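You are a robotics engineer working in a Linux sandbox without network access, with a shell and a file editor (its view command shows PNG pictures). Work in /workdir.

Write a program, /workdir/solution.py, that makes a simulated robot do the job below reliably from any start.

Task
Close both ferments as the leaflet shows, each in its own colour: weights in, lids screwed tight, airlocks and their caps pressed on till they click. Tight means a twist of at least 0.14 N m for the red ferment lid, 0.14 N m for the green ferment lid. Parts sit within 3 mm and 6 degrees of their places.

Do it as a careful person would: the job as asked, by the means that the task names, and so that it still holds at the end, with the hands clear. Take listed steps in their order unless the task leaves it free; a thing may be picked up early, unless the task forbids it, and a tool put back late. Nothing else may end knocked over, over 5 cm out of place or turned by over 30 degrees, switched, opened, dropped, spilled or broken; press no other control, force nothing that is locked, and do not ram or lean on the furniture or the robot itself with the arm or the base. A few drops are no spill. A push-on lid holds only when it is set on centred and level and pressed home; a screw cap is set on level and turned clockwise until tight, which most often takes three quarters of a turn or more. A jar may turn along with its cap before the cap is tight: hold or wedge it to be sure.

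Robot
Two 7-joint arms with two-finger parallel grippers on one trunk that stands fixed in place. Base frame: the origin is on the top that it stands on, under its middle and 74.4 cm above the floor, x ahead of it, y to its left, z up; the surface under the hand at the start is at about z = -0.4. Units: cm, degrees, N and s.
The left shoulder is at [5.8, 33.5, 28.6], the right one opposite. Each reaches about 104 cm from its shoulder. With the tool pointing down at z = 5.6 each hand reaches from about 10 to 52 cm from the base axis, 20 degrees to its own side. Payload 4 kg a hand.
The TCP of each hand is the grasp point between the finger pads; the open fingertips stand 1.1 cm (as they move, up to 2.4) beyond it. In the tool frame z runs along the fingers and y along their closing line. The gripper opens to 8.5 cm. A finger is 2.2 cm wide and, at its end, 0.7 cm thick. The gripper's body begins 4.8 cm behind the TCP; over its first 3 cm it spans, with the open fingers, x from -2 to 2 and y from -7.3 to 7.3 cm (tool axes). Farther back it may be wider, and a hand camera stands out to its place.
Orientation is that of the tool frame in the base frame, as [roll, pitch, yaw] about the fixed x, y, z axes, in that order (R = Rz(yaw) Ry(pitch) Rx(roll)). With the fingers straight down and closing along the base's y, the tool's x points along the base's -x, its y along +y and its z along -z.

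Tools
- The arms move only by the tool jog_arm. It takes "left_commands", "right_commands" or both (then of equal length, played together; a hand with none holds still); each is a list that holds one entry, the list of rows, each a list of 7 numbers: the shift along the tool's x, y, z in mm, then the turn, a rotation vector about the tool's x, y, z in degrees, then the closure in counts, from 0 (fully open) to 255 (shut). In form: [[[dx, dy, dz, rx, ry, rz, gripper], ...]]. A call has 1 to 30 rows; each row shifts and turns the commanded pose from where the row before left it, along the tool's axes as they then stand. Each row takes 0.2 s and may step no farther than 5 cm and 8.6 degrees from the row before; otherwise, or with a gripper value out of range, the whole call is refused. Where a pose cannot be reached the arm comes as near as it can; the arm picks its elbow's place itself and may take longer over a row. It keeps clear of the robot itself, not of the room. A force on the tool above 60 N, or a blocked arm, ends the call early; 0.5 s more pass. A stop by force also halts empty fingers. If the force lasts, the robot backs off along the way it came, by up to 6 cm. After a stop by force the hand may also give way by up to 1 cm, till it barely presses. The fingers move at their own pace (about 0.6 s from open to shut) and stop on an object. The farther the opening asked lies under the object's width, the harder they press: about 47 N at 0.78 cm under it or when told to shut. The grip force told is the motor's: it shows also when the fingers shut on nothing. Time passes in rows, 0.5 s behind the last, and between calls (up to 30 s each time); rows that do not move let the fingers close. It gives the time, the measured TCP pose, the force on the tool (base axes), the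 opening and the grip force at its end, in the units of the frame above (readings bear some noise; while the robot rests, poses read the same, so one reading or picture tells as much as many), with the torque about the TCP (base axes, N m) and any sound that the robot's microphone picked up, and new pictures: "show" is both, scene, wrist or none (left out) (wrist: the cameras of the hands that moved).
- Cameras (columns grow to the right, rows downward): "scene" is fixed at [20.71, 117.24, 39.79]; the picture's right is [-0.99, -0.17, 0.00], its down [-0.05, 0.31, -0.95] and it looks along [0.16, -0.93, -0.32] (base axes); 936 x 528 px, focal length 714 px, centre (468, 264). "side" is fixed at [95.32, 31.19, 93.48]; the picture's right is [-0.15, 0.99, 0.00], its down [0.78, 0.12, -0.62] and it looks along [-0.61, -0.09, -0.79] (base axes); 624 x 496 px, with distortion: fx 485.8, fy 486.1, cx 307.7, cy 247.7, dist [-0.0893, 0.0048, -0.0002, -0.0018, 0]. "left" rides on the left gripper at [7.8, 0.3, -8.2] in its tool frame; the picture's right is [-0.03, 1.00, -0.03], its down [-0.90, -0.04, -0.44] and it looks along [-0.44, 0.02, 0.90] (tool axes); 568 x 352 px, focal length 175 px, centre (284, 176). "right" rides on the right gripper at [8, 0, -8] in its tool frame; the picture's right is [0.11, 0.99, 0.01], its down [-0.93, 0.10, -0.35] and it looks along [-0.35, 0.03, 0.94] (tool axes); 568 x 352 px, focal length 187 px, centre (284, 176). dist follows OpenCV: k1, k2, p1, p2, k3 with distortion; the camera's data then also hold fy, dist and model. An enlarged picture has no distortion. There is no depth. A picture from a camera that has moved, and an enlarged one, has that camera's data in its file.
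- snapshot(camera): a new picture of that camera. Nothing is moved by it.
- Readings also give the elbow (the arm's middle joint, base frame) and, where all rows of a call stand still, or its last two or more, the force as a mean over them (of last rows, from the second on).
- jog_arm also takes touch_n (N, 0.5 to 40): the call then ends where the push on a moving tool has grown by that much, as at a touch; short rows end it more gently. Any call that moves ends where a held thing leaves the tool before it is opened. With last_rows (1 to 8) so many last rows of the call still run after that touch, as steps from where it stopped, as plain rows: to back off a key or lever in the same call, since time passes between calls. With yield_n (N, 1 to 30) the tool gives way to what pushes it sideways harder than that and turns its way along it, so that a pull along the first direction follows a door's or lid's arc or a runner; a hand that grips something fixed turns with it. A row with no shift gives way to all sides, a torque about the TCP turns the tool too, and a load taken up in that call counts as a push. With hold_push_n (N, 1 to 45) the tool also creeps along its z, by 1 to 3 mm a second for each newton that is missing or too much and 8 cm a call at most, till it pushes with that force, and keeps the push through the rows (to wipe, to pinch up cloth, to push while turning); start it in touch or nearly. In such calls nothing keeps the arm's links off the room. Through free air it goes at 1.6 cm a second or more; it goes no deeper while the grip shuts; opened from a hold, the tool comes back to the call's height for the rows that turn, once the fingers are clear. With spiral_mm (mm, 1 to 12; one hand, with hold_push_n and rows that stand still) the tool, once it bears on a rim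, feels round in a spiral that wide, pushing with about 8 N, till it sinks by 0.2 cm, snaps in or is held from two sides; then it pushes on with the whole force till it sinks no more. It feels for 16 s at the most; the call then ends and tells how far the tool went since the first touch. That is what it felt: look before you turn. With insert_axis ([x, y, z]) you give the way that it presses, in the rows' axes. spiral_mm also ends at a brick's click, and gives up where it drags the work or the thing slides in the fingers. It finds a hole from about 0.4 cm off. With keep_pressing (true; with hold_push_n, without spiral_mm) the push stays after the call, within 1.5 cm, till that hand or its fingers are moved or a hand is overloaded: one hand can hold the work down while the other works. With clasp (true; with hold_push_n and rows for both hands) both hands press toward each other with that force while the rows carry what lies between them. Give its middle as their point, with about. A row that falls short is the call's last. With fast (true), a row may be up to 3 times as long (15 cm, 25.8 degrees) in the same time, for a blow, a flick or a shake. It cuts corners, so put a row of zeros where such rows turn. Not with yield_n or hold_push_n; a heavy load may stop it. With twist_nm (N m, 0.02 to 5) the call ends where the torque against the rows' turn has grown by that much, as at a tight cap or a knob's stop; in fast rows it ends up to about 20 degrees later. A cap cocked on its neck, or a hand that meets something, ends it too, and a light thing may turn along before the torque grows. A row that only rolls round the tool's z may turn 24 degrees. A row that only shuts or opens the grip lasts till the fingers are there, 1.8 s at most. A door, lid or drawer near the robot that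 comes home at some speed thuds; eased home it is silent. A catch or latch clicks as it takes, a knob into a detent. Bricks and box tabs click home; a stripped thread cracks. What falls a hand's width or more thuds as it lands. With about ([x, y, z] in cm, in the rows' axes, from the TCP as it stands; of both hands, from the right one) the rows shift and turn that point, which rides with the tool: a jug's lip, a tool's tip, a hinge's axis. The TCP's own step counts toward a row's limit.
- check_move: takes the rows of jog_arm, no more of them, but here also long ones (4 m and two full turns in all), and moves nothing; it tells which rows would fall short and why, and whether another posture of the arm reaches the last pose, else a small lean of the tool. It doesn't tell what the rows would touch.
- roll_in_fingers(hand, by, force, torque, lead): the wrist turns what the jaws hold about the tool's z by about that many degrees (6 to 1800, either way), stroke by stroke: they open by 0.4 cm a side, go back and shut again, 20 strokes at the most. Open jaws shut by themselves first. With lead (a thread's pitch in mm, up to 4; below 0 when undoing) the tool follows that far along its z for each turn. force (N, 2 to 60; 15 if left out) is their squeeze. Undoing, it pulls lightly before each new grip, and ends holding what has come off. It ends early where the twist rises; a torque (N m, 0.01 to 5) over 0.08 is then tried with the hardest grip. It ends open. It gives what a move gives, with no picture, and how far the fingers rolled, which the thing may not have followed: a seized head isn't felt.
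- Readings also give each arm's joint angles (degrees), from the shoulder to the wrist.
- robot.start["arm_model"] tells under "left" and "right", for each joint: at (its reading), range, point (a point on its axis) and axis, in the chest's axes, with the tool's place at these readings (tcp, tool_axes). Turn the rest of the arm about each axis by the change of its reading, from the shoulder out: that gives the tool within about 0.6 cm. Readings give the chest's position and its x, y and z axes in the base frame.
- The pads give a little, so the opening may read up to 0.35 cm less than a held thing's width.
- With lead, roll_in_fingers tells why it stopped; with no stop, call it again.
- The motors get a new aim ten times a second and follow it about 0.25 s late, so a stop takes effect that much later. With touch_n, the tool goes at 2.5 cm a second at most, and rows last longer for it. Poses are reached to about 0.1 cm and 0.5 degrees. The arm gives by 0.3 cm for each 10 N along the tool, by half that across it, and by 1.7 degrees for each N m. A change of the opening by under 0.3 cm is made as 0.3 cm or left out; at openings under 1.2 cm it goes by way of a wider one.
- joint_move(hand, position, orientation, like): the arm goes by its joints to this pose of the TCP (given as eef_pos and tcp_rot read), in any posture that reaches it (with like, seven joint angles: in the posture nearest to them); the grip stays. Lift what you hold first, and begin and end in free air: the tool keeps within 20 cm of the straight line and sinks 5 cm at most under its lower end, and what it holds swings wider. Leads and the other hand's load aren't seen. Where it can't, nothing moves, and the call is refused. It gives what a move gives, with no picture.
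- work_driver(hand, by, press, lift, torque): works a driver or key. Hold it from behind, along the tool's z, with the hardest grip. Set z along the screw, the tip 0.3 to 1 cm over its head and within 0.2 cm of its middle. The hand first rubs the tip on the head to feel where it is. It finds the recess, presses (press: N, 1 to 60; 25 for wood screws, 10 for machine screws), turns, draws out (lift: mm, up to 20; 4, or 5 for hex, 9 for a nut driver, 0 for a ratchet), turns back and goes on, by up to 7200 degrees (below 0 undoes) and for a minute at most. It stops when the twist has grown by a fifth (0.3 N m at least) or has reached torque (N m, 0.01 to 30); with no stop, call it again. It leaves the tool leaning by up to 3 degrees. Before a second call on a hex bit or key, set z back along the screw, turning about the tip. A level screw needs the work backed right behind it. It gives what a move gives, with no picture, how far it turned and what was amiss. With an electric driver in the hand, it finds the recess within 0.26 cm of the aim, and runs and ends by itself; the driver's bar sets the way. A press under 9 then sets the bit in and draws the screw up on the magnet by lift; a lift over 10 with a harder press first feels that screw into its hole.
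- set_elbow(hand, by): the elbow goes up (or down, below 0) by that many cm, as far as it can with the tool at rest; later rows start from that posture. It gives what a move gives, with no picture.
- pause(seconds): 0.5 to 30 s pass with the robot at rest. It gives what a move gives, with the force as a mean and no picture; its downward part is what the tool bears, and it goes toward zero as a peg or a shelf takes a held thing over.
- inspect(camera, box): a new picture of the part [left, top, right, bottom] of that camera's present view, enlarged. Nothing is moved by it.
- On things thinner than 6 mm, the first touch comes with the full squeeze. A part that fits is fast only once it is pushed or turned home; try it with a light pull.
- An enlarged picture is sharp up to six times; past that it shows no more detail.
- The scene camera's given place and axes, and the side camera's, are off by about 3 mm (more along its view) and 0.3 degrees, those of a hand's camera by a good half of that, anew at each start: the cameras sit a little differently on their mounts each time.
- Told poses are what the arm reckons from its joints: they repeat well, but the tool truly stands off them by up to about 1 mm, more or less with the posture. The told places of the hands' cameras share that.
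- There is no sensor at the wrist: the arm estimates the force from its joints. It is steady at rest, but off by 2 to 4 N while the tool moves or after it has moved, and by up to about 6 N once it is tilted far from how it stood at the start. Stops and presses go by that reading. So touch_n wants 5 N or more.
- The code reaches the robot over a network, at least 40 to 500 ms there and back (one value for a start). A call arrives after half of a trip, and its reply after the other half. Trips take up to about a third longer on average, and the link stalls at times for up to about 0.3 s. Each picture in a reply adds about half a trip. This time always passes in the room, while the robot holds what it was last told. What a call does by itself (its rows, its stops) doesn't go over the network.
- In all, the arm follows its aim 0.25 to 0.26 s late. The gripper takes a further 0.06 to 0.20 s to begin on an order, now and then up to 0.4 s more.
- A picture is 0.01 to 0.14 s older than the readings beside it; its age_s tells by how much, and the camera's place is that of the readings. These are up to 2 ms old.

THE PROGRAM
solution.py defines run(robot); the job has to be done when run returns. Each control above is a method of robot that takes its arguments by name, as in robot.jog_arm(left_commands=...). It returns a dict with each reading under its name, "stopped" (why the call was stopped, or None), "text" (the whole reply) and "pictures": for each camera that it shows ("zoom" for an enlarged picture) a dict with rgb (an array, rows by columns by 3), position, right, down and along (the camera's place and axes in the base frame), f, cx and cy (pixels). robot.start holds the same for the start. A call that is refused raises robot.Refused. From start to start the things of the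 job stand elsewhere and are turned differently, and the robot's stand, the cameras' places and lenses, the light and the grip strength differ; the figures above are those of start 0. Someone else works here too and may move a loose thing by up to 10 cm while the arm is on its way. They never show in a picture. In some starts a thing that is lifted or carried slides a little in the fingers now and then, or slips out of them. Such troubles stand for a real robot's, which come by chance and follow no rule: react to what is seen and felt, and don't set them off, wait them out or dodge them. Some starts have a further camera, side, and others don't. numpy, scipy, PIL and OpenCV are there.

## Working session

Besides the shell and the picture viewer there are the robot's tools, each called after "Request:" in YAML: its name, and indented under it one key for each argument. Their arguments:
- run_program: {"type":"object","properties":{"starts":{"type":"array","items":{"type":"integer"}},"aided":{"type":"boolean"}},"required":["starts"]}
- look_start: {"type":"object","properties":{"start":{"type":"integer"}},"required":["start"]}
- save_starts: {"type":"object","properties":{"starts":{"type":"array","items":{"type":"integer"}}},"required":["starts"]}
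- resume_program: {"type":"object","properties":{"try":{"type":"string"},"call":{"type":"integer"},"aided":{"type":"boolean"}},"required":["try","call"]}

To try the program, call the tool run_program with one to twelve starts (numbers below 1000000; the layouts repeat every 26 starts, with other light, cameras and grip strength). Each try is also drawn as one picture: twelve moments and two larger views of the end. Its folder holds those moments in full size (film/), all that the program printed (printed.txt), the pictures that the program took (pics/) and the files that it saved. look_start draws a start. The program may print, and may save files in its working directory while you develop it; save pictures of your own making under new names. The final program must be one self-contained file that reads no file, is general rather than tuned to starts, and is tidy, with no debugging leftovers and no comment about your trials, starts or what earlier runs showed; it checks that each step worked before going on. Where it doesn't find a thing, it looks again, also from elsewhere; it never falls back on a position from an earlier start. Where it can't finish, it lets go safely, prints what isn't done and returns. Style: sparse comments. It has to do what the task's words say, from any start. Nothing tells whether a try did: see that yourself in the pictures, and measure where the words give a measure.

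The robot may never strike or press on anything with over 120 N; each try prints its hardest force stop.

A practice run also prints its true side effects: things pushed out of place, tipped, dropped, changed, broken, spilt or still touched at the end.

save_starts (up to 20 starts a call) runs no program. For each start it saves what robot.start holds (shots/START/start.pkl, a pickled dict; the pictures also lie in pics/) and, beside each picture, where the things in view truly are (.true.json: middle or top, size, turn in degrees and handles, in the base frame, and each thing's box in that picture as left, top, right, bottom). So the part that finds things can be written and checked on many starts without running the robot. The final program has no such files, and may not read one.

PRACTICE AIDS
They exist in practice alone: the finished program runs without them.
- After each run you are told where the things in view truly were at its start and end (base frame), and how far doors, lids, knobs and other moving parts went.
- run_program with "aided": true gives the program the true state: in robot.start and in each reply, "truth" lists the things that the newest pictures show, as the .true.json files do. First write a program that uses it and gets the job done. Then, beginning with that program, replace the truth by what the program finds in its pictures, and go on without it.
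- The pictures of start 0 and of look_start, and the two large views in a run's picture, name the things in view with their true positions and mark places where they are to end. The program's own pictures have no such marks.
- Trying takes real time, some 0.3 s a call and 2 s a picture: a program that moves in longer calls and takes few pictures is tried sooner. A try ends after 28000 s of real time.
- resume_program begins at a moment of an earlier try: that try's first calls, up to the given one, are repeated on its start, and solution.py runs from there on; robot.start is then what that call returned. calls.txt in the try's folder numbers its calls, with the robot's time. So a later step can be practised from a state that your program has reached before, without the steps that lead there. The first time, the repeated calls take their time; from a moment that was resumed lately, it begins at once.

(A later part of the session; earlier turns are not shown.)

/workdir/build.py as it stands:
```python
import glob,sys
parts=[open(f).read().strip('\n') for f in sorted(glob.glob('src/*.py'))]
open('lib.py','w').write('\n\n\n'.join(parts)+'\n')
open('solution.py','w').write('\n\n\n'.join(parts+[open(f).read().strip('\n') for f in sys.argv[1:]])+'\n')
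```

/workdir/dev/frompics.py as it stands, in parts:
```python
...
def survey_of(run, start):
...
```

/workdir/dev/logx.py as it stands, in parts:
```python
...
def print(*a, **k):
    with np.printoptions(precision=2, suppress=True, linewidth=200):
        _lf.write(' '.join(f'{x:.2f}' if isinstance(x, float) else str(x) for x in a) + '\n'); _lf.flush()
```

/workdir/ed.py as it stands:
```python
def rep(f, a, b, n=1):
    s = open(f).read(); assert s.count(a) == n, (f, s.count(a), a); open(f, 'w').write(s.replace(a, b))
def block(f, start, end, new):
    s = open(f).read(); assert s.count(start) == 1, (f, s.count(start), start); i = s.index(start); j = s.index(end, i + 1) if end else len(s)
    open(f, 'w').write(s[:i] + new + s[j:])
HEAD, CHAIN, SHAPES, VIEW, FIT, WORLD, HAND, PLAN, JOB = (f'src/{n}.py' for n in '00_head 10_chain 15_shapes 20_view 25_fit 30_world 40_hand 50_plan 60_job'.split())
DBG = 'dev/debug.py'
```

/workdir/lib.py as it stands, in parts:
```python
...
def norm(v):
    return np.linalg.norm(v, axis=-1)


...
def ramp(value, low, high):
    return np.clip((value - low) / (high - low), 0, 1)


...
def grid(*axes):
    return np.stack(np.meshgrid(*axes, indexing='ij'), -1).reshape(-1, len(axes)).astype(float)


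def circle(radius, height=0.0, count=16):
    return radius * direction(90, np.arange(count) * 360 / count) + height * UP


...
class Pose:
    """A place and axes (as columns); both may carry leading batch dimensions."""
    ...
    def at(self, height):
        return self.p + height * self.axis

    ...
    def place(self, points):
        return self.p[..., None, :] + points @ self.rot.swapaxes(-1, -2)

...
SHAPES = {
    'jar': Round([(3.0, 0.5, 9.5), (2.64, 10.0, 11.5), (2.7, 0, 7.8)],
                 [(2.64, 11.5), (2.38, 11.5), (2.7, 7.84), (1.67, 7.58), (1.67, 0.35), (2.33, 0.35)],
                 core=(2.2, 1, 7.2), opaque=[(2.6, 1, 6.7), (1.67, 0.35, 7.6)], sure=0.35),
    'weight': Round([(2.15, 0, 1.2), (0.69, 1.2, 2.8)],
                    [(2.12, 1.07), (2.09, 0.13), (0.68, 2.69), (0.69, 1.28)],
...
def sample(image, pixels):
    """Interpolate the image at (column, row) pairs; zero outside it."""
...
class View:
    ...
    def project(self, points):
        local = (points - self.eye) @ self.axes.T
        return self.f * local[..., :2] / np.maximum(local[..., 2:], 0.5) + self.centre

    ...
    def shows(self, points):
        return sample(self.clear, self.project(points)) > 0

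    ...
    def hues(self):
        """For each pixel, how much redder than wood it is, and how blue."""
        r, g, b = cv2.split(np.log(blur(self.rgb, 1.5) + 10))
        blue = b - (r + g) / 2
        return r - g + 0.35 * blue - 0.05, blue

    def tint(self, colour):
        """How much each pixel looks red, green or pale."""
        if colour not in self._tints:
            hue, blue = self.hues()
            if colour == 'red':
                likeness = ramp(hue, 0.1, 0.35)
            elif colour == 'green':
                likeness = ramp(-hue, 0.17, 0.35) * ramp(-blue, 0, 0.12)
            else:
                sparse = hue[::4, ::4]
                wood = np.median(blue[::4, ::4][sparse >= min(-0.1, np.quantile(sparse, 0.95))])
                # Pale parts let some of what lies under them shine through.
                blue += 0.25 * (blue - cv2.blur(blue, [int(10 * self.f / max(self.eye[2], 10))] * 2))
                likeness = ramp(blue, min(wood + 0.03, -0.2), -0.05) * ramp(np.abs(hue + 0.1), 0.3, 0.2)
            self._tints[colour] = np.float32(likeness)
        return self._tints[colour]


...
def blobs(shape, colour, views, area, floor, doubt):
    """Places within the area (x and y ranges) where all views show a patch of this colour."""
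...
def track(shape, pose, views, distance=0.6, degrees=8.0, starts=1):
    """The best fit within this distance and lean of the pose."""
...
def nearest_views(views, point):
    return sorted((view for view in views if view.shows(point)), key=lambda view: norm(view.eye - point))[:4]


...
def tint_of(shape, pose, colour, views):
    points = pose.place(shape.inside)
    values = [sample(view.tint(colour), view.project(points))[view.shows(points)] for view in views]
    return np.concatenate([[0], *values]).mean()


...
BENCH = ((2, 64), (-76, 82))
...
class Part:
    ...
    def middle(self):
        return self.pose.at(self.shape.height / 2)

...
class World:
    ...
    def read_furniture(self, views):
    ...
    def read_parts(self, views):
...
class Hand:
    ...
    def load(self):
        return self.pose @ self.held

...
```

View /workdir/tmp/a.png

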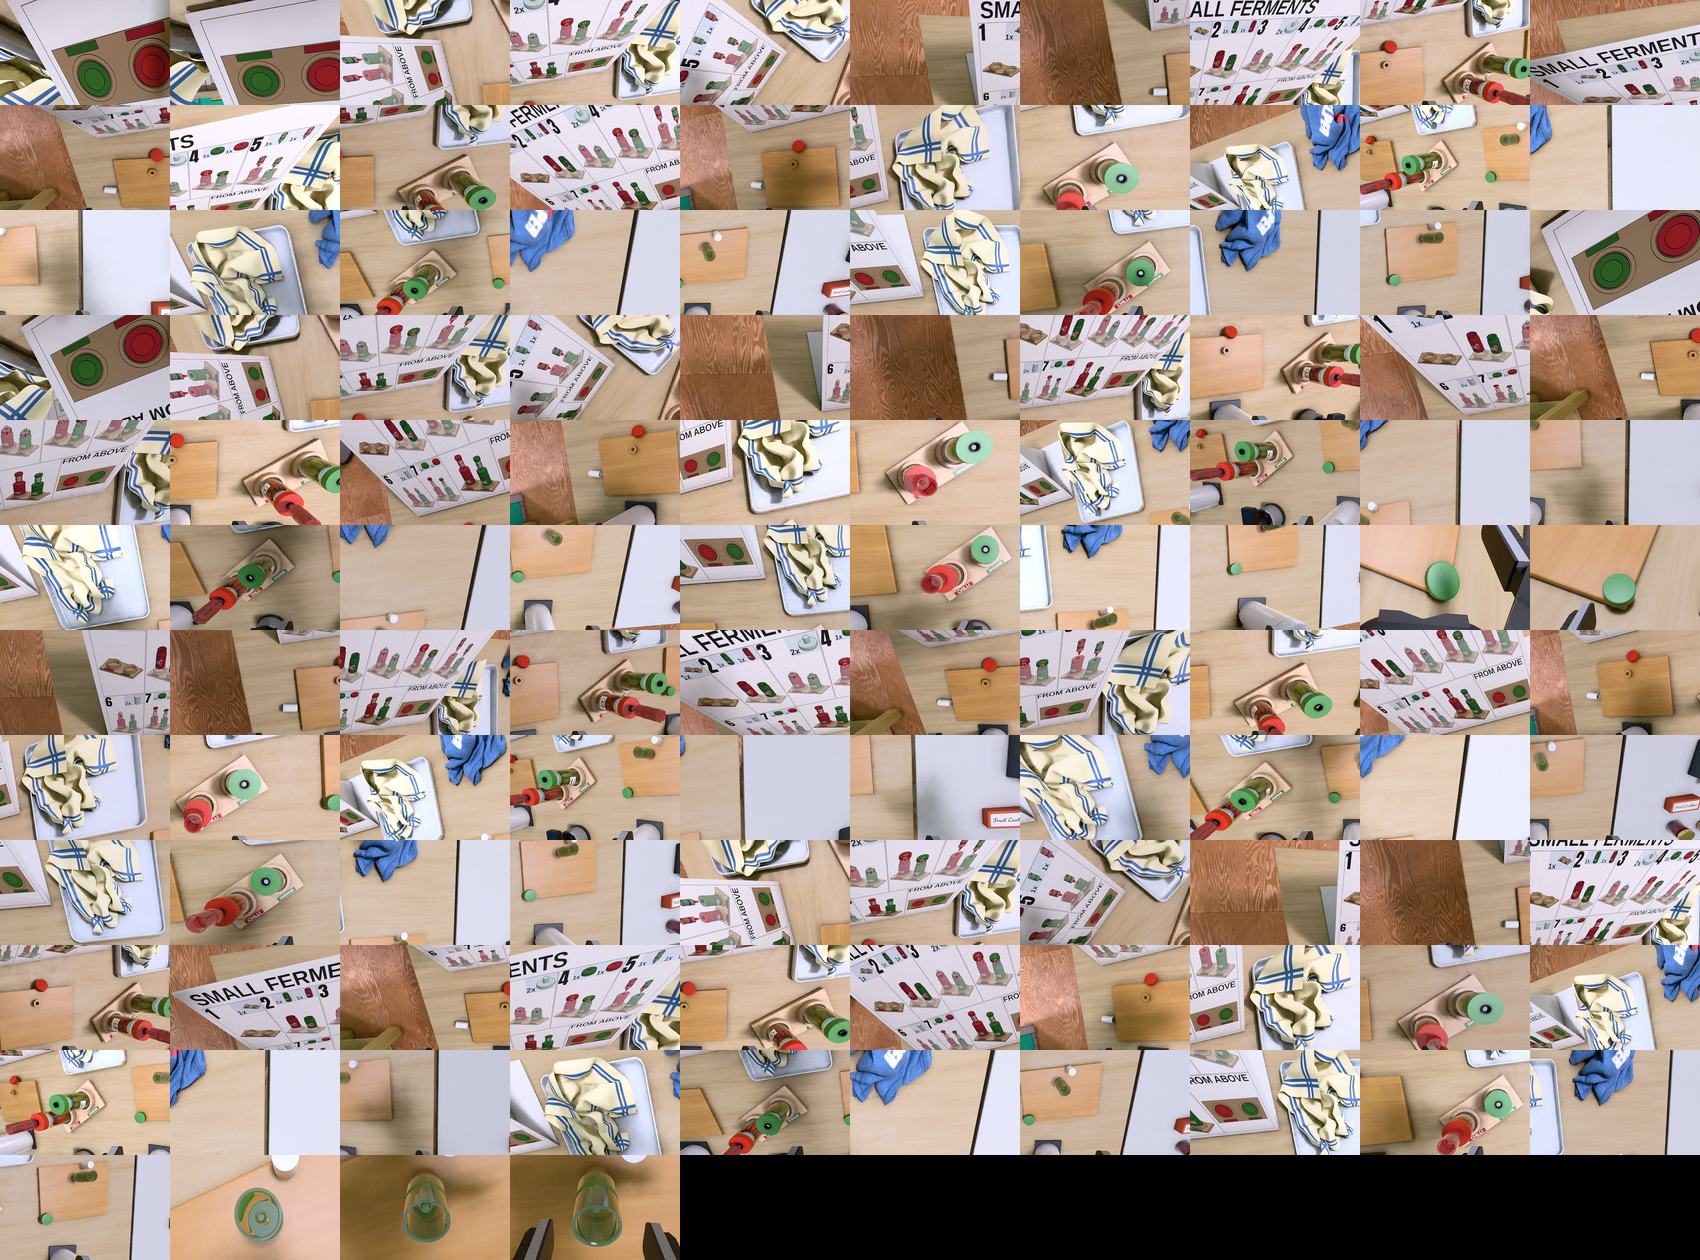

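Request:
save_starts:
  starts: [317,318,319,320,321,322,323,324,325,300,301,302,303,304,305,306,307,308]

```text
shots/317: start.pkl, pics/000_scene.true.json, pics/000_right.true.json, pics/000_left.true.json, pics/000_side.true.json
shots/318: start.pkl, pics/000_scene.true.json, pics/000_right.true.json, pics/000_left.true.json, pics/000_side.true.json
shots/319: start.pkl, pics/000_scene.true.json, pics/000_right.true.json, pics/000_left.true.json, pics/000_side.true.json
shots/320: start.pkl, pics/000_scene.true.json, pics/000_right.true.json, pics/000_left.true.json, pics/000_side.true.json
shots/321: start.pkl, pics/000_scene.true.json, pics/000_right.true.json, pics/000_left.true.json, pics/000_side.true.json
shots/322: start.pkl, pics/000_scene.true.json, pics/000_right.true.json, pics/000_left.true.json, pics/000_side.true.json
shots/323: start.pkl, pics/000_scene.true.json, pics/000_right.true.json, pics/000_left.true.json, pics/000_side.true.json
shots/324: start.pkl, pics/000_scene.true.json, pics/000_right.true.json, pics/000_left.true.json, pics/000_side.true.json
shots/325: start.pkl, pics/000_scene.true.json, pics/000_right.true.json, pics/000_left.true.json, pics/000_side.true.json
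shots/300: start.pkl, pics/000_scene.true.json, pics/000_right.true.json, pics/000_left.true.json, pics/000_side.true.json
shots/301: start.pkl, pics/000_scene.true.json, pics/000_right.true.json, pics/000_left.true.json, pics/000_side.true.json
shots/302: start.pkl, pics/000_scene.true.json, pics/000_right.true.json, pics/000_left.true.json, pics/000_side.true.json
shots/303: start.pkl, pics/000_scene.true.json, pics/000_right.true.json, pics/000_left.true.json, pics/000_side.true.json
shots/304: start.pkl, pics/000_scene.true.json, pics/000_right.true.json, pics/000_left.true.json, pics/000_side.true.json
shots/305: start.pkl, pics/000_scene.true.json, pics/000_right.true.json, pics/000_left.true.json, pics/000_side.true.json
shots/306: start.pkl, pics/000_scene.true.json, pics/000_right.true.json, pics/000_left.true.json, pics/000_side.true.json
shots/307: start.pkl, pics/000_scene.true.json, pics/000_right.true.json, pics/000_left.true.json, pics/000_side.true.json
shots/308: start.pkl, pics/000_scene.true.json, pics/000_right.true.json, pics/000_left.true.json, pics/000_side.true.json
```

```bash
cd /workdir && ls dev; ls shots | tr '\n' ' '; cat > tmp/t.py <<'EOF'
from dev.frompics import *
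n = 320
j, pans, tr = survey_of(f'061_start{n}', pickle.load(open(f'shots/{n}/start.pkl', 'rb')))
w = j.world; w.read_furniture(pans); print(w.table, [b.p for b in w.boards])
s = SHAPES['airlock']; true = Pose(np.array([34.8, -35.0, 4.6 - 4.25]))
crops = []
for v in pans:
    P = true.place(s.inside); ok = v.shows(P); hue, blue = v.hues()
    print('median hue', np.median(hue[v.clear > 0]).round(2), end=' ')
    if ok.any():
        px = v.project(P)[ok]; print(ok.mean(), 'hue', np.quantile(sample(hue, px), [.1, .5, .9]), 'blue', np.median(sample(blue, px)), 'tint', sample(v.tint('green'), px).mean(), end='')
        c = px.mean(0); r = lambda im: cv2.resize(cv2.getRectSubPix(np.float32(im), (200, 200), tuple(map(float, c))), (300, 300))
        crops.append(np.vstack([r(v.rgb)[..., ::-1], np.dstack([r(v.tint('green')) * 255] * 3), np.dstack([r(128 - 400 * hue)] * 3)]))
    print()
cv2.imwrite('tmp/a.png', np.uint8(np.clip(np.hstack(crops), 0, 255)))
f = track(s, true, nearest_views(pans, true.at(4))); print(f.match, tint_of(s, f.pose, 'green', nearest_views(pans, true.at(4))))
print(blobs(s, 'green', pans, BENCH, w.table, lambda p: 0))
w.read_parts(pans)
for p in w.parts.values(): print(p, p.pose and p.middle)
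EOF
./py tmp/t.py
```

```text
base0.py
base1.py
cfg.py
debug.py
drop.py
dry.py
ds.py
e1.py
e2.py
e3.py
e4.py
e5.py
e6.py
e7.py
e8.py
e9.py
flip.py
frompics.py
ik.py
layouts.py
lint.py
logx.py
meas.py
probe.py
probe2.py
probe3.py
rec.py
rect.py
rect2.py
replay.py
sm.py
st.py
survey0.py
survey1.py
sv.py
t_conf.py
t_held.py
t_seek.py
tq.py
vis0.py
why.py
wt.py
0 1 10 100 101 102 103 104 105 106 107 108 109 11 110 111 112 113 114 115 116 117 118 119 12 120 121 122 123 124 125 13 14 15 16 17 18 19 2 200 201 202 203 204 205 206 221 26 27 28 29 3 30 300 301 302 303 304 305 306 307 308 309 31 310 311 312 313 314 315 316 317 318 319 32 320 321 322 323 324 325 329 33 34 35 36 37 38 39 4 40 41 42 43 44 45 5 6 7 8 9 -0.6441494285576558 [array([ 30.13, -35.97,  -0.64]), array([22.8 , 33.45, -0.64])]
median hue 0.01 
median hue 0.0 
median hue 0.01 
median hue -0.01 1.0 hue [-0.26 -0.14 -0.08] blue -0.6017904 tint 0.17599908
median hue -0.01 1.0 hue [-0.29 -0.19 -0.06] blue -0.5148455 tint 0.2611256
median hue -0.01 1.0 hue [-0.26 -0.21 -0.12] blue -0.6664362 tint 0.22310492
0.6825249353587658 0.2002521896653849
[array([ 26.  , -35.6 ,   5.96]), array([ 35.6 , -42.4 ,   6.96]), array([47.2 , 13.6 ,  4.96]), array([44.8 , 26.  ,  4.96]), array([ 21.2 , -26.  ,   0.96])]
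red ferment's jar [17.6  39.07  6.17]
green ferment's jar [ 35.67 -43.59   5.95]
red ferment's weight [20.95 19.75  1.39]
green ferment's weight [ 26.48 -44.9    1.55]
red ferment's lid [16.98 28.46  1.39]
green ferment's lid [ 25.58 -35.9    1.35]
red ferment's airlock [31.79 26.61  1.9 ]
green ferment's airlock None
red ferment's bell [20.08 48.23  0.08]
green ferment's bell [ 38.49 -37.7    2.16]
red ferment's cap [32.82 32.62  0.69]
green ferment's cap [ 21.42 -25.84   1.1 ]
```

View /workdir/tmp/a.png

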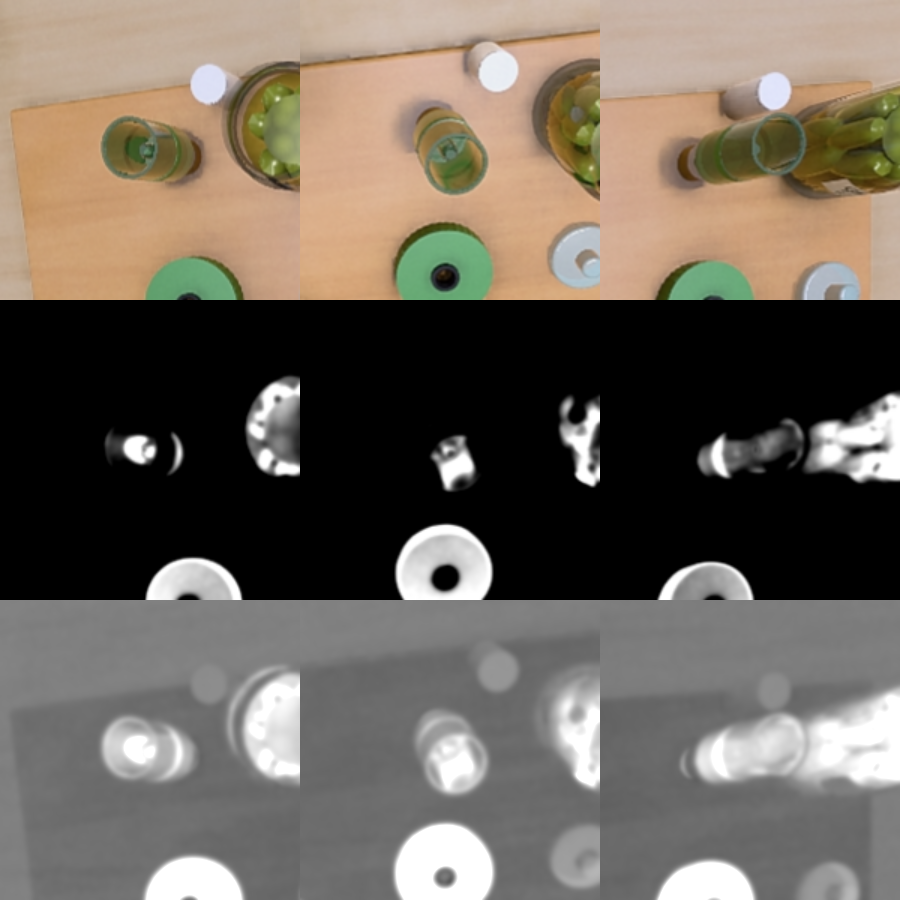

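```bash
cd /workdir && ls -d runs/0[3-6]*_start[123][0-9][0-9] | tr '\n' ' '; echo; python3 -c "
import json; d=json.load(open('shots/320/pics/000_scene.true.json')); print(type(d)); print(str(d)[:700])"; df -h /workdir | tail -1; free -g | head -2
cat > dev/cast.py <<'EOF'
from dev.frompics import *
import os
def runs():
    out = {}
    for d in sorted(glob.glob('runs/0[3-9]*_start[1-9][0-9][0-9]')):
        n = int(d.split('start')[1])
        if n not in out and os.path.exists(f'shots/{n}/start.pkl') and len(glob.glob(d + '/pics/*right.png')) >= 10: out[n] = d.split('/')[1]
    return out
def truth(n):
    T = {}
    for f in glob.glob(f'shots/{n}/pics/*.true.json'):
        d = json.load(open(f))
        for t in (d if isinstance(d, list) else d['things']):
            if 'centre' in t: T[t['name'], tuple(t['centre'])] = t
    return list(T.values())
def name(p): return {'jar': {'red': 'chilli jar', 'green': 'gherkin jar'}[p.ferment], 'weight': 'pickle weight', 'bell': 'airlock bell', 'lid': p.ferment + ' ferment lid', 'airlock': p.ferment + ' airlock', 'cap': p.ferment + ' airlock cap'}[p.kind]
def load(n, run): return survey_of(run, pickle.load(open(f'shots/{n}/start.pkl', 'rb')))
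EOF
cat > tmp/t.py <<'EOF'
from dev.cast import *
cv2.setNumThreads(1)
for n, run in list(runs().items())[int(sys.argv[1])::2]:
    try: j, pans, tr = load(n, run)
    except Exception as e: print(n, 'ERR', e); continue
    T = truth(n); H = [v.hues()[0] for v in pans]
    med = np.array([np.median(h[::4, ::4]) for h in H])
    def at(nm, off=0):
        t = [t for t in T if t['name'] == nm]
        if not t: return np.nan
        P = np.array(t[0]['centre']) + (grid([-.7, 0, .7], [-.7, 0, .7], [-.7, 0, .7]) if not off else circle(6))
        return np.median(np.concatenate([sample(h, v.project(P))[v.shows(P)] for v, h in zip(pans, H)]))
    print(n, med, np.array([at('green airlock'), at('gherkin board', 1), at('red airlock'), at('chilli board', 1)]), flush=True)
EOF
./py -c pass; (PYTHONPATH=$PYTHONPATH:/workdir python3 tmp/t.py 0 > tmp/o1.txt 2>&1 &  PYTHONPATH=$PYTHONPATH:/workdir python3 tmp/t.py 1 > tmp/o2.txt 2>&1; wait); sort -n tmp/o1.txt tmp/o2.txt | sed 's/  */ /g'
```

```text
runs/032_start100 runs/032_start101 runs/032_start102 runs/032_start103 runs/032_start104 runs/032_start105 runs/032_start106 runs/032_start107 runs/033_start108 runs/033_start109 runs/033_start110 runs/033_start111 runs/033_start112 runs/033_start113 runs/033_start114 runs/033_start115 runs/033_start116 runs/034_start117 runs/034_start118 runs/034_start119 runs/034_start120 runs/034_start121 runs/034_start122 runs/034_start123 runs/034_start124 runs/034_start125 runs/036_start117 runs/037_start117 runs/038_start117 runs/039_start200 runs/039_start201 runs/039_start202 runs/039_start203 runs/039_start204 runs/039_start205 runs/039_start206 runs/039_start221 runs/040_start203 runs/040_start205 runs/043_start205 runs/044_start205 runs/045_start205 runs/046_start205 runs/047_start230 runs/048_start256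 runs/048_start257 runs/049_start300 runs/049_start301 runs/049_start302 runs/049_start303 runs/049_start304 runs/049_start305 runs/049_start306 runs/049_start307 runs/049_start308 runs/050_start303 runs/051_start303 runs/052_start303 runs/053_start303 runs/054_start303 runs/055_start303 runs/056_start303 runs/057_start303 runs/058_start205 runs/058_start303 runs/058_start308 runs/059_start309 runs/059_start310 runs/059_start311 runs/059_start312 runs/059_start313 runs/059_start314 runs/059_start315 runs/059_start316 runs/059_start329 runs/061_start317 runs/061_start318 runs/061_start319 runs/061_start320 runs/061_start321 runs/061_start322 runs/061_start323 runs/061_start324 runs/061_start325 
<class 'dict'>
{'time_s': 0.0, 'things': [{'name': 'ferment stand', 'centre': [22.6, 0.7, 0.8], 'size': [22.4, 11.0, 3.3], 'yaw': -55.0, 'tilt': 0, 'foot_top_z': [-0.8, 2.5], 'box': [368, 235, 496, 302]}, {'name': 'chilli jar', 'centre': [17.6, 39.2, 6.1], 'size': [6.0, 6.0, 11.5], 'yaw': -94.0, 'tilt': 0, 'foot_top_z': [0.4, 11.9], 'box': [469, 310, 523, 420]}, {'name': 'pickle weight', 'centre': [21.0, 19.8, 1.4], 'size': [4.3, 4.3, 2.8], 'yaw': -2.0, 'tilt': 34, 'foot_top_z': [-1.1, 3.9], 'box': [435, 305, 465, 326]}, {'name': 'airlock bell', 'centre': [20.2, 48.4, 0.2], 'size': [2.1, 2.1, 3.8], 'yaw': 176.0, 'tilt': 89, 'foot_top_z': [-1.2, 1.6], 'box': [473, 445, 495, 486]}, {'name': 'gherkin jar', 'c
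/dev/vda        252G   15G   67G  18% /
               total        used        free      shared  buff/cache   available
Mem:               3           0           3           0           0           3
100 [ 0.04 0.03 0.03 -0.01 -0. 0. ] [-0.3 nan 0.46 -0.03]
101 [-0.06 -0.04 -0.03 -0.03 -0.03 -0.01] [-0.41 0.01 0.58 -0.05]
102 [-0.16 -0.15 -0.15 -0.15 -0.16 -0.17] [-0.46 nan 0.43 -0.04]
103 [-0.05 -0.07 -0.03 0. 0.01 0.02] [-0.37 nan 0.57 nan]
104 [0.04 0.03 0.03 0.06 0.08 0.08] [-0.4 nan 0.52 nan]
105 [ 0.01 -0.02 -0. -0.01 -0. -0. ] [-0.43 nan 0.52 nan]
106 [-0.06 -0.05 -0.05 -0.05 -0.07 -0.08] [-0.53 nan 0.55 nan]
107 [-0.04 0. -0. 0.01 0.01 0.04] [-0.48 nan 0.61 nan]
108 [-0. 0.01 0.03 0. 0.01 0.01] [-0.45 nan 0.41 nan]
109 [0.02 0.01 0.05 0.04 0.06 0.06] [-0.41 nan 0.54 0.06]
110 [-0.04 -0.08 -0.09 -0.11 -0.12 -0.12] [-0.36 nan 0.47 nan]
111 [-0.09 -0.1 -0.1 -0.1 -0.12 -0.11] [-0.37 nan 0.48 nan]
112 [-0.05 -0.05 -0.07 -0.09 -0.11 -0.12] [-0.3 nan 0.53 nan]
113 [ 0.04 0.03 0.03 -0.01 -0. -0. ] [-0.42 nan 0.58 0.04]
114 [-0.14 -0.14 -0.14 -0.14 -0.19 -0.17] [-0.34 nan 0.43 -0.04]
115 [-0.01 -0.02 -0.03 -0.02 -0.03 -0.01] [-0.37 nan 0.8 0.13]
116 [-0.07 -0.09 -0.1 -0.11 -0.12 -0.11] [-0.46 nan 0.51 0.07]
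117 [-0.13 -0.11 -0.12 -0.12 -0.12 -0.13] [-0.43 0. 0.44 nan]
118 [-0.04 -0.04 -0.02 -0.03 -0.01 -0. ] [-0.37 nan 0.6 nan]
119 [0.04 0.03 0.05 0.03 0.05 0.06] [-0.37 nan 0.51 nan]
120 [-0.05 -0.06 -0.06 -0.08 -0.08 -0.09] [-0.34 nan 0.52 -0.01]
121 [-0.09 -0.07 -0.07 -0.05 -0.08 -0.06] [-0.51 nan 0.44 -0.06]
122 [0.07 0.06 0.06 0.04 0.04 0.05] [-0.35 nan 0.68 nan]
123 [-0.03 -0.04 -0.04 -0.01 -0.01 -0.01] [-0.28 nan 0.57 nan]
124 [ 0.04 0.04 0.03 -0.02 -0.03 -0.02] [-0.42 0.08 0.56 nan]
125 [ 0.01 0.02 0. 0.01 -0.02 0.03] [-0.37 nan 0.6 nan]
200 [0.09 0.08 0.07 0.09 0.07 0.09] [-0.52 nan 0.64 nan]
201 [-0.06 -0.05 -0.06 -0.04 -0.05 -0.04] [-0.36 nan 0.37 -0.1 ]
202 [0.04 0.03 0.03 0.04 0.03 0.04] [-0.41 nan 0.57 nan]
203 [-0.03 -0.04 -0.04 -0.09 -0.09 -0.09] [-0.43 nan 0.39 0.01]
204 [-0.04 0.02 0.04 0.04 0.05 0.03] [-0.44 nan 0.45 nan]
205 [-0.09 -0.09 -0.09 -0.08 -0.08 -0.08] [-0.37 -0.04 0.54 nan]
206 [0.16 0.15 0.16 0.11 0.12 0.12] [-0.22 nan 0.62 nan]
221 [-0.02 -0.02 -0.02 -0. 0. -0.01] [-0.46 nan 0.5 nan]
300 [-0. 0.01 0.03 -0.02 -0.02 -0.01] [-0.29 nan 0.66 nan]
301 [-0.07 -0.07 -0.09 -0.08 -0.11 -0.11] [-0.44 nan 0.44 nan]
302 [-0. -0.02 -0.02 -0.02 -0.01 -0.02] [-0.27 nan 0.57 nan]
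303 [0.06 0.1 0.12 0.03 0.06 0.05] [-0.43 nan 0.66 nan]
304 [-0.01 0. -0. -0.02 -0.01 -0.01] [-0.41 nan 0.58 nan]
305 [0.02 0.05 0.07 0.07 0.07 0.09] [-0.27 nan 0.53 nan]
306 [-0.12 -0.1 -0.09 -0.13 -0.13 -0.12] [-0.43 nan 0.58 0.04]
307 [-0.02 -0.02 -0.03 -0.02 -0.03 -0.02] [-0.46 nan 0.58 nan]
308 [-0.07 -0.09 -0.12 -0.11 -0.11 -0.1 ] [-0.28 nan 0.58 nan]
309 [-0.01 0.02 -0. -0.12 -0.1 -0.09] [-0.38 -0.02 0.54 0.05]
310 [-0.12 -0.13 -0.13 -0.15 -0.13 -0.16] [-0.35 nan 0.44 nan]
311 [ 0. -0.01 -0.01 0. 0.02 0.02] [-0.36 nan 0.55 nan]
312 [-0.04 -0.04 -0.04 -0.04 -0.06 -0.07] [-0.4 nan 0.49 0.08]
313 [ 0.03 -0. 0.02 -0. -0.03 0.01] [-0.41 nan 0.48 nan]
314 [-0.01 -0.03 -0.03 -0.13 -0.12 -0.1 ] [-0.36 nan 0.53 nan]
315 [-0.05 -0.05 -0.05 -0.05 -0.02 -0.04] [-0.51 nan 0.58 nan]
316 [0.09 0.1 0.1 0.14 0.19 0.19] [-0.27 0.07 0.61 nan]
317 [-0.05 -0.06 -0.05 -0.05 -0.05 -0.05] [-0.34 nan 0.53 nan]
318 [-0.07 -0.06 -0.07 -0.05 -0.05 -0.04] [-0.39 nan 0.56 0.07]
319 [0.07 0.06 0.05 0.07 0.08 0.08] [-0.24 nan 0.66 0.11]
320 [ 0.01 0. 0.01 -0.01 -0.01 -0.01] [-0.23 nan 0.52 nan]
321 [-0.1 -0.08 -0.08 -0.06 -0.07 -0.06] [-0.46 nan 0.52 nan]
322 [ 0.01 0.02 0.02 -0. 0.01 0.01] [-0.36 0.01 0.53 0.01]
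323 [0.06 0.06 0.06 0.02 0.05 0.06] [-0.35 0.07 0.63 0.06]
324 [0.15 0.15 0.15 0.14 0.1 0.15] [-0.37 nan 0.72 nan]
325 [0.01 0.01 0.01 0. 0. 0.01] [-0.24 nan 0.63 nan]
329 [ 0.03 0.02 0.02 -0.01 0.01 0.02] [-0.43 nan 0.74 nan]
```

```bash
cd /workdir && cat > tmp/e.py <<'EOF'
from ed import *
rep(VIEW, """            hue, blue = self.hues()
            if colour == 'red':
""", """            hue, blue = self.hues()
            sparse = hue[::4, ::4]
            if colour == 'red':
""")
rep(VIEW, """                likeness = ramp(-hue, 0.17, 0.35) * ramp(-blue, 0, 0.12)
            else:
                sparse = hue[::4, ::4]
""", """                red_cast = np.clip(np.median(sparse) + 0.08, 0, 0.08)
                likeness = ramp(red_cast - hue, 0.17, 0.35) * ramp(-blue, 0, 0.12)
            else:
""")
EOF
./e
cat > dev/t_cast.py <<'EOF'
from dev.cast import *
cv2.setNumThreads(1)
for n, run in list(runs().items())[int(sys.argv[1])::2]:
    j, pans, tr = load(n, run); T = truth(n); w = j.world; w.read_furniture(pans); out = []
    st = [t for t in T if t['name'] == 'ferment stand'][0]
    for old in (False, True):
        if old:
            for v in pans:
                hue, blue = v.hues(); v._tints['green'] = np.float32(ramp(-hue, 0.17, 0.35) * ramp(-blue, 0, 0.12))
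            for p in w.parts.values(): p.fitted = p.colour != 'green' and bool(p.pose)
        w.read_parts(pans); bad = []
        for p in w.parts.values():
            ts = [t for t in T if t['name'] == name(p)]
            if not p.fitted and (not p.pose or len(ts) == 1 + (p.colour == 'pale') and min(norm(p.middle - t['centre']) for t in ts) > 1.5): bad.append(f"{p.ferment} {p.kind} {p.pose and p.middle.round()}")
        out.append(bad)
    print(n, 'table', round(w.table - st['foot_top_z'][0], 1), 'new', out[0], 'old(green)', out[1], flush=True)
EOF
./py -c pass; (PYTHONPATH=$PYTHONPATH:/workdir python3 dev/t_cast.py 0 > tmp/o1.txt 2>&1 &  PYTHONPATH=$PYTHONPATH:/workdir python3 dev/t_cast.py 1 > tmp/o2.txt 2>&1; wait); cat tmp/o1.txt tmp/o2.txt | wc -l
```

```text
unused: [] long: [] lines 2002
Still running in the background as job /tmp/bash_jobs.1000/375d1f87edf1 (pid 18906).
```

```bash
cd /workdir && for i in $(seq 56); do [ -f /tmp/bash_jobs.1000/375d1f87edf1/rc ] && break; sleep 10; done; cat tmp/o1.txt tmp/o2.txt | wc -l; sort -n tmp/o1.txt tmp/o2.txt | grep -v 'table -\?0.[012] new \[\] old(green) \[\]'
```

```text
39
206 table 0.1 new ['red jar [33. 17.  3.]'] old(green) []
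```

```bash
cd /workdir && for i in $(seq 56); do [ -f /tmp/bash_jobs.1000/375d1f87edf1/rc ] && break; sleep 10; done; cat tmp/o1.txt tmp/o2.txt | wc -l; sort -n tmp/o1.txt tmp/o2.txt | grep -v 'table -\?0.[012] new \[\] old(green) \[\]'; grep -h '"chilli jar"' -A6 shots/206/pics/000_scene.true.json | tr -d ' \n' | cut -c1-200; cat runs/039_start206/printed.txt
```

```text
61
206 table 0.1 new ['red jar [33. 17.  3.]'] old(green) []
311 table 0.1 new ['green jar [ 29. -51.   8.]'] old(green) []
320 table 0.2 new [] old(green) ['green airlock None']
{"time_s":0.0,"things":[{"name":"fermentstand","centre":[22.3,-6.8,1.2],"size":[22.4,11.0,3.3],"yaw":-88.0,"tilt":0,"foot_top_z":[-0.4,2.9],"box":[498,284,572,325]},{"name":"chillijar","centre":[33.2,
Both ferments are closed.
```

```bash
cd /workdir && python3 build.py; md5sum solution.py; rm -rf src_v10; cp -r src src_v10; cp solution.py tmp/solution_v10.py; diff tmp/solution_v9.py solution.py; grep -n "open(\|pickle\|truth" solution.py
```

```text
819ba3a19ad8e497b99d8d7594096e81  solution.py
499a500
>             sparse = hue[::4, ::4]
503c504,505
<                 likeness = ramp(-hue, 0.17, 0.35) * ramp(-blue, 0, 0.12)
---
>                 red_cast = np.clip(np.median(sparse) + 0.08, 0, 0.08)
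>                 likeness = ramp(red_cast - hue, 0.17, 0.35) * ramp(-blue, 0, 0.12)
505d506
<                 sparse = hue[::4, ::4]
```

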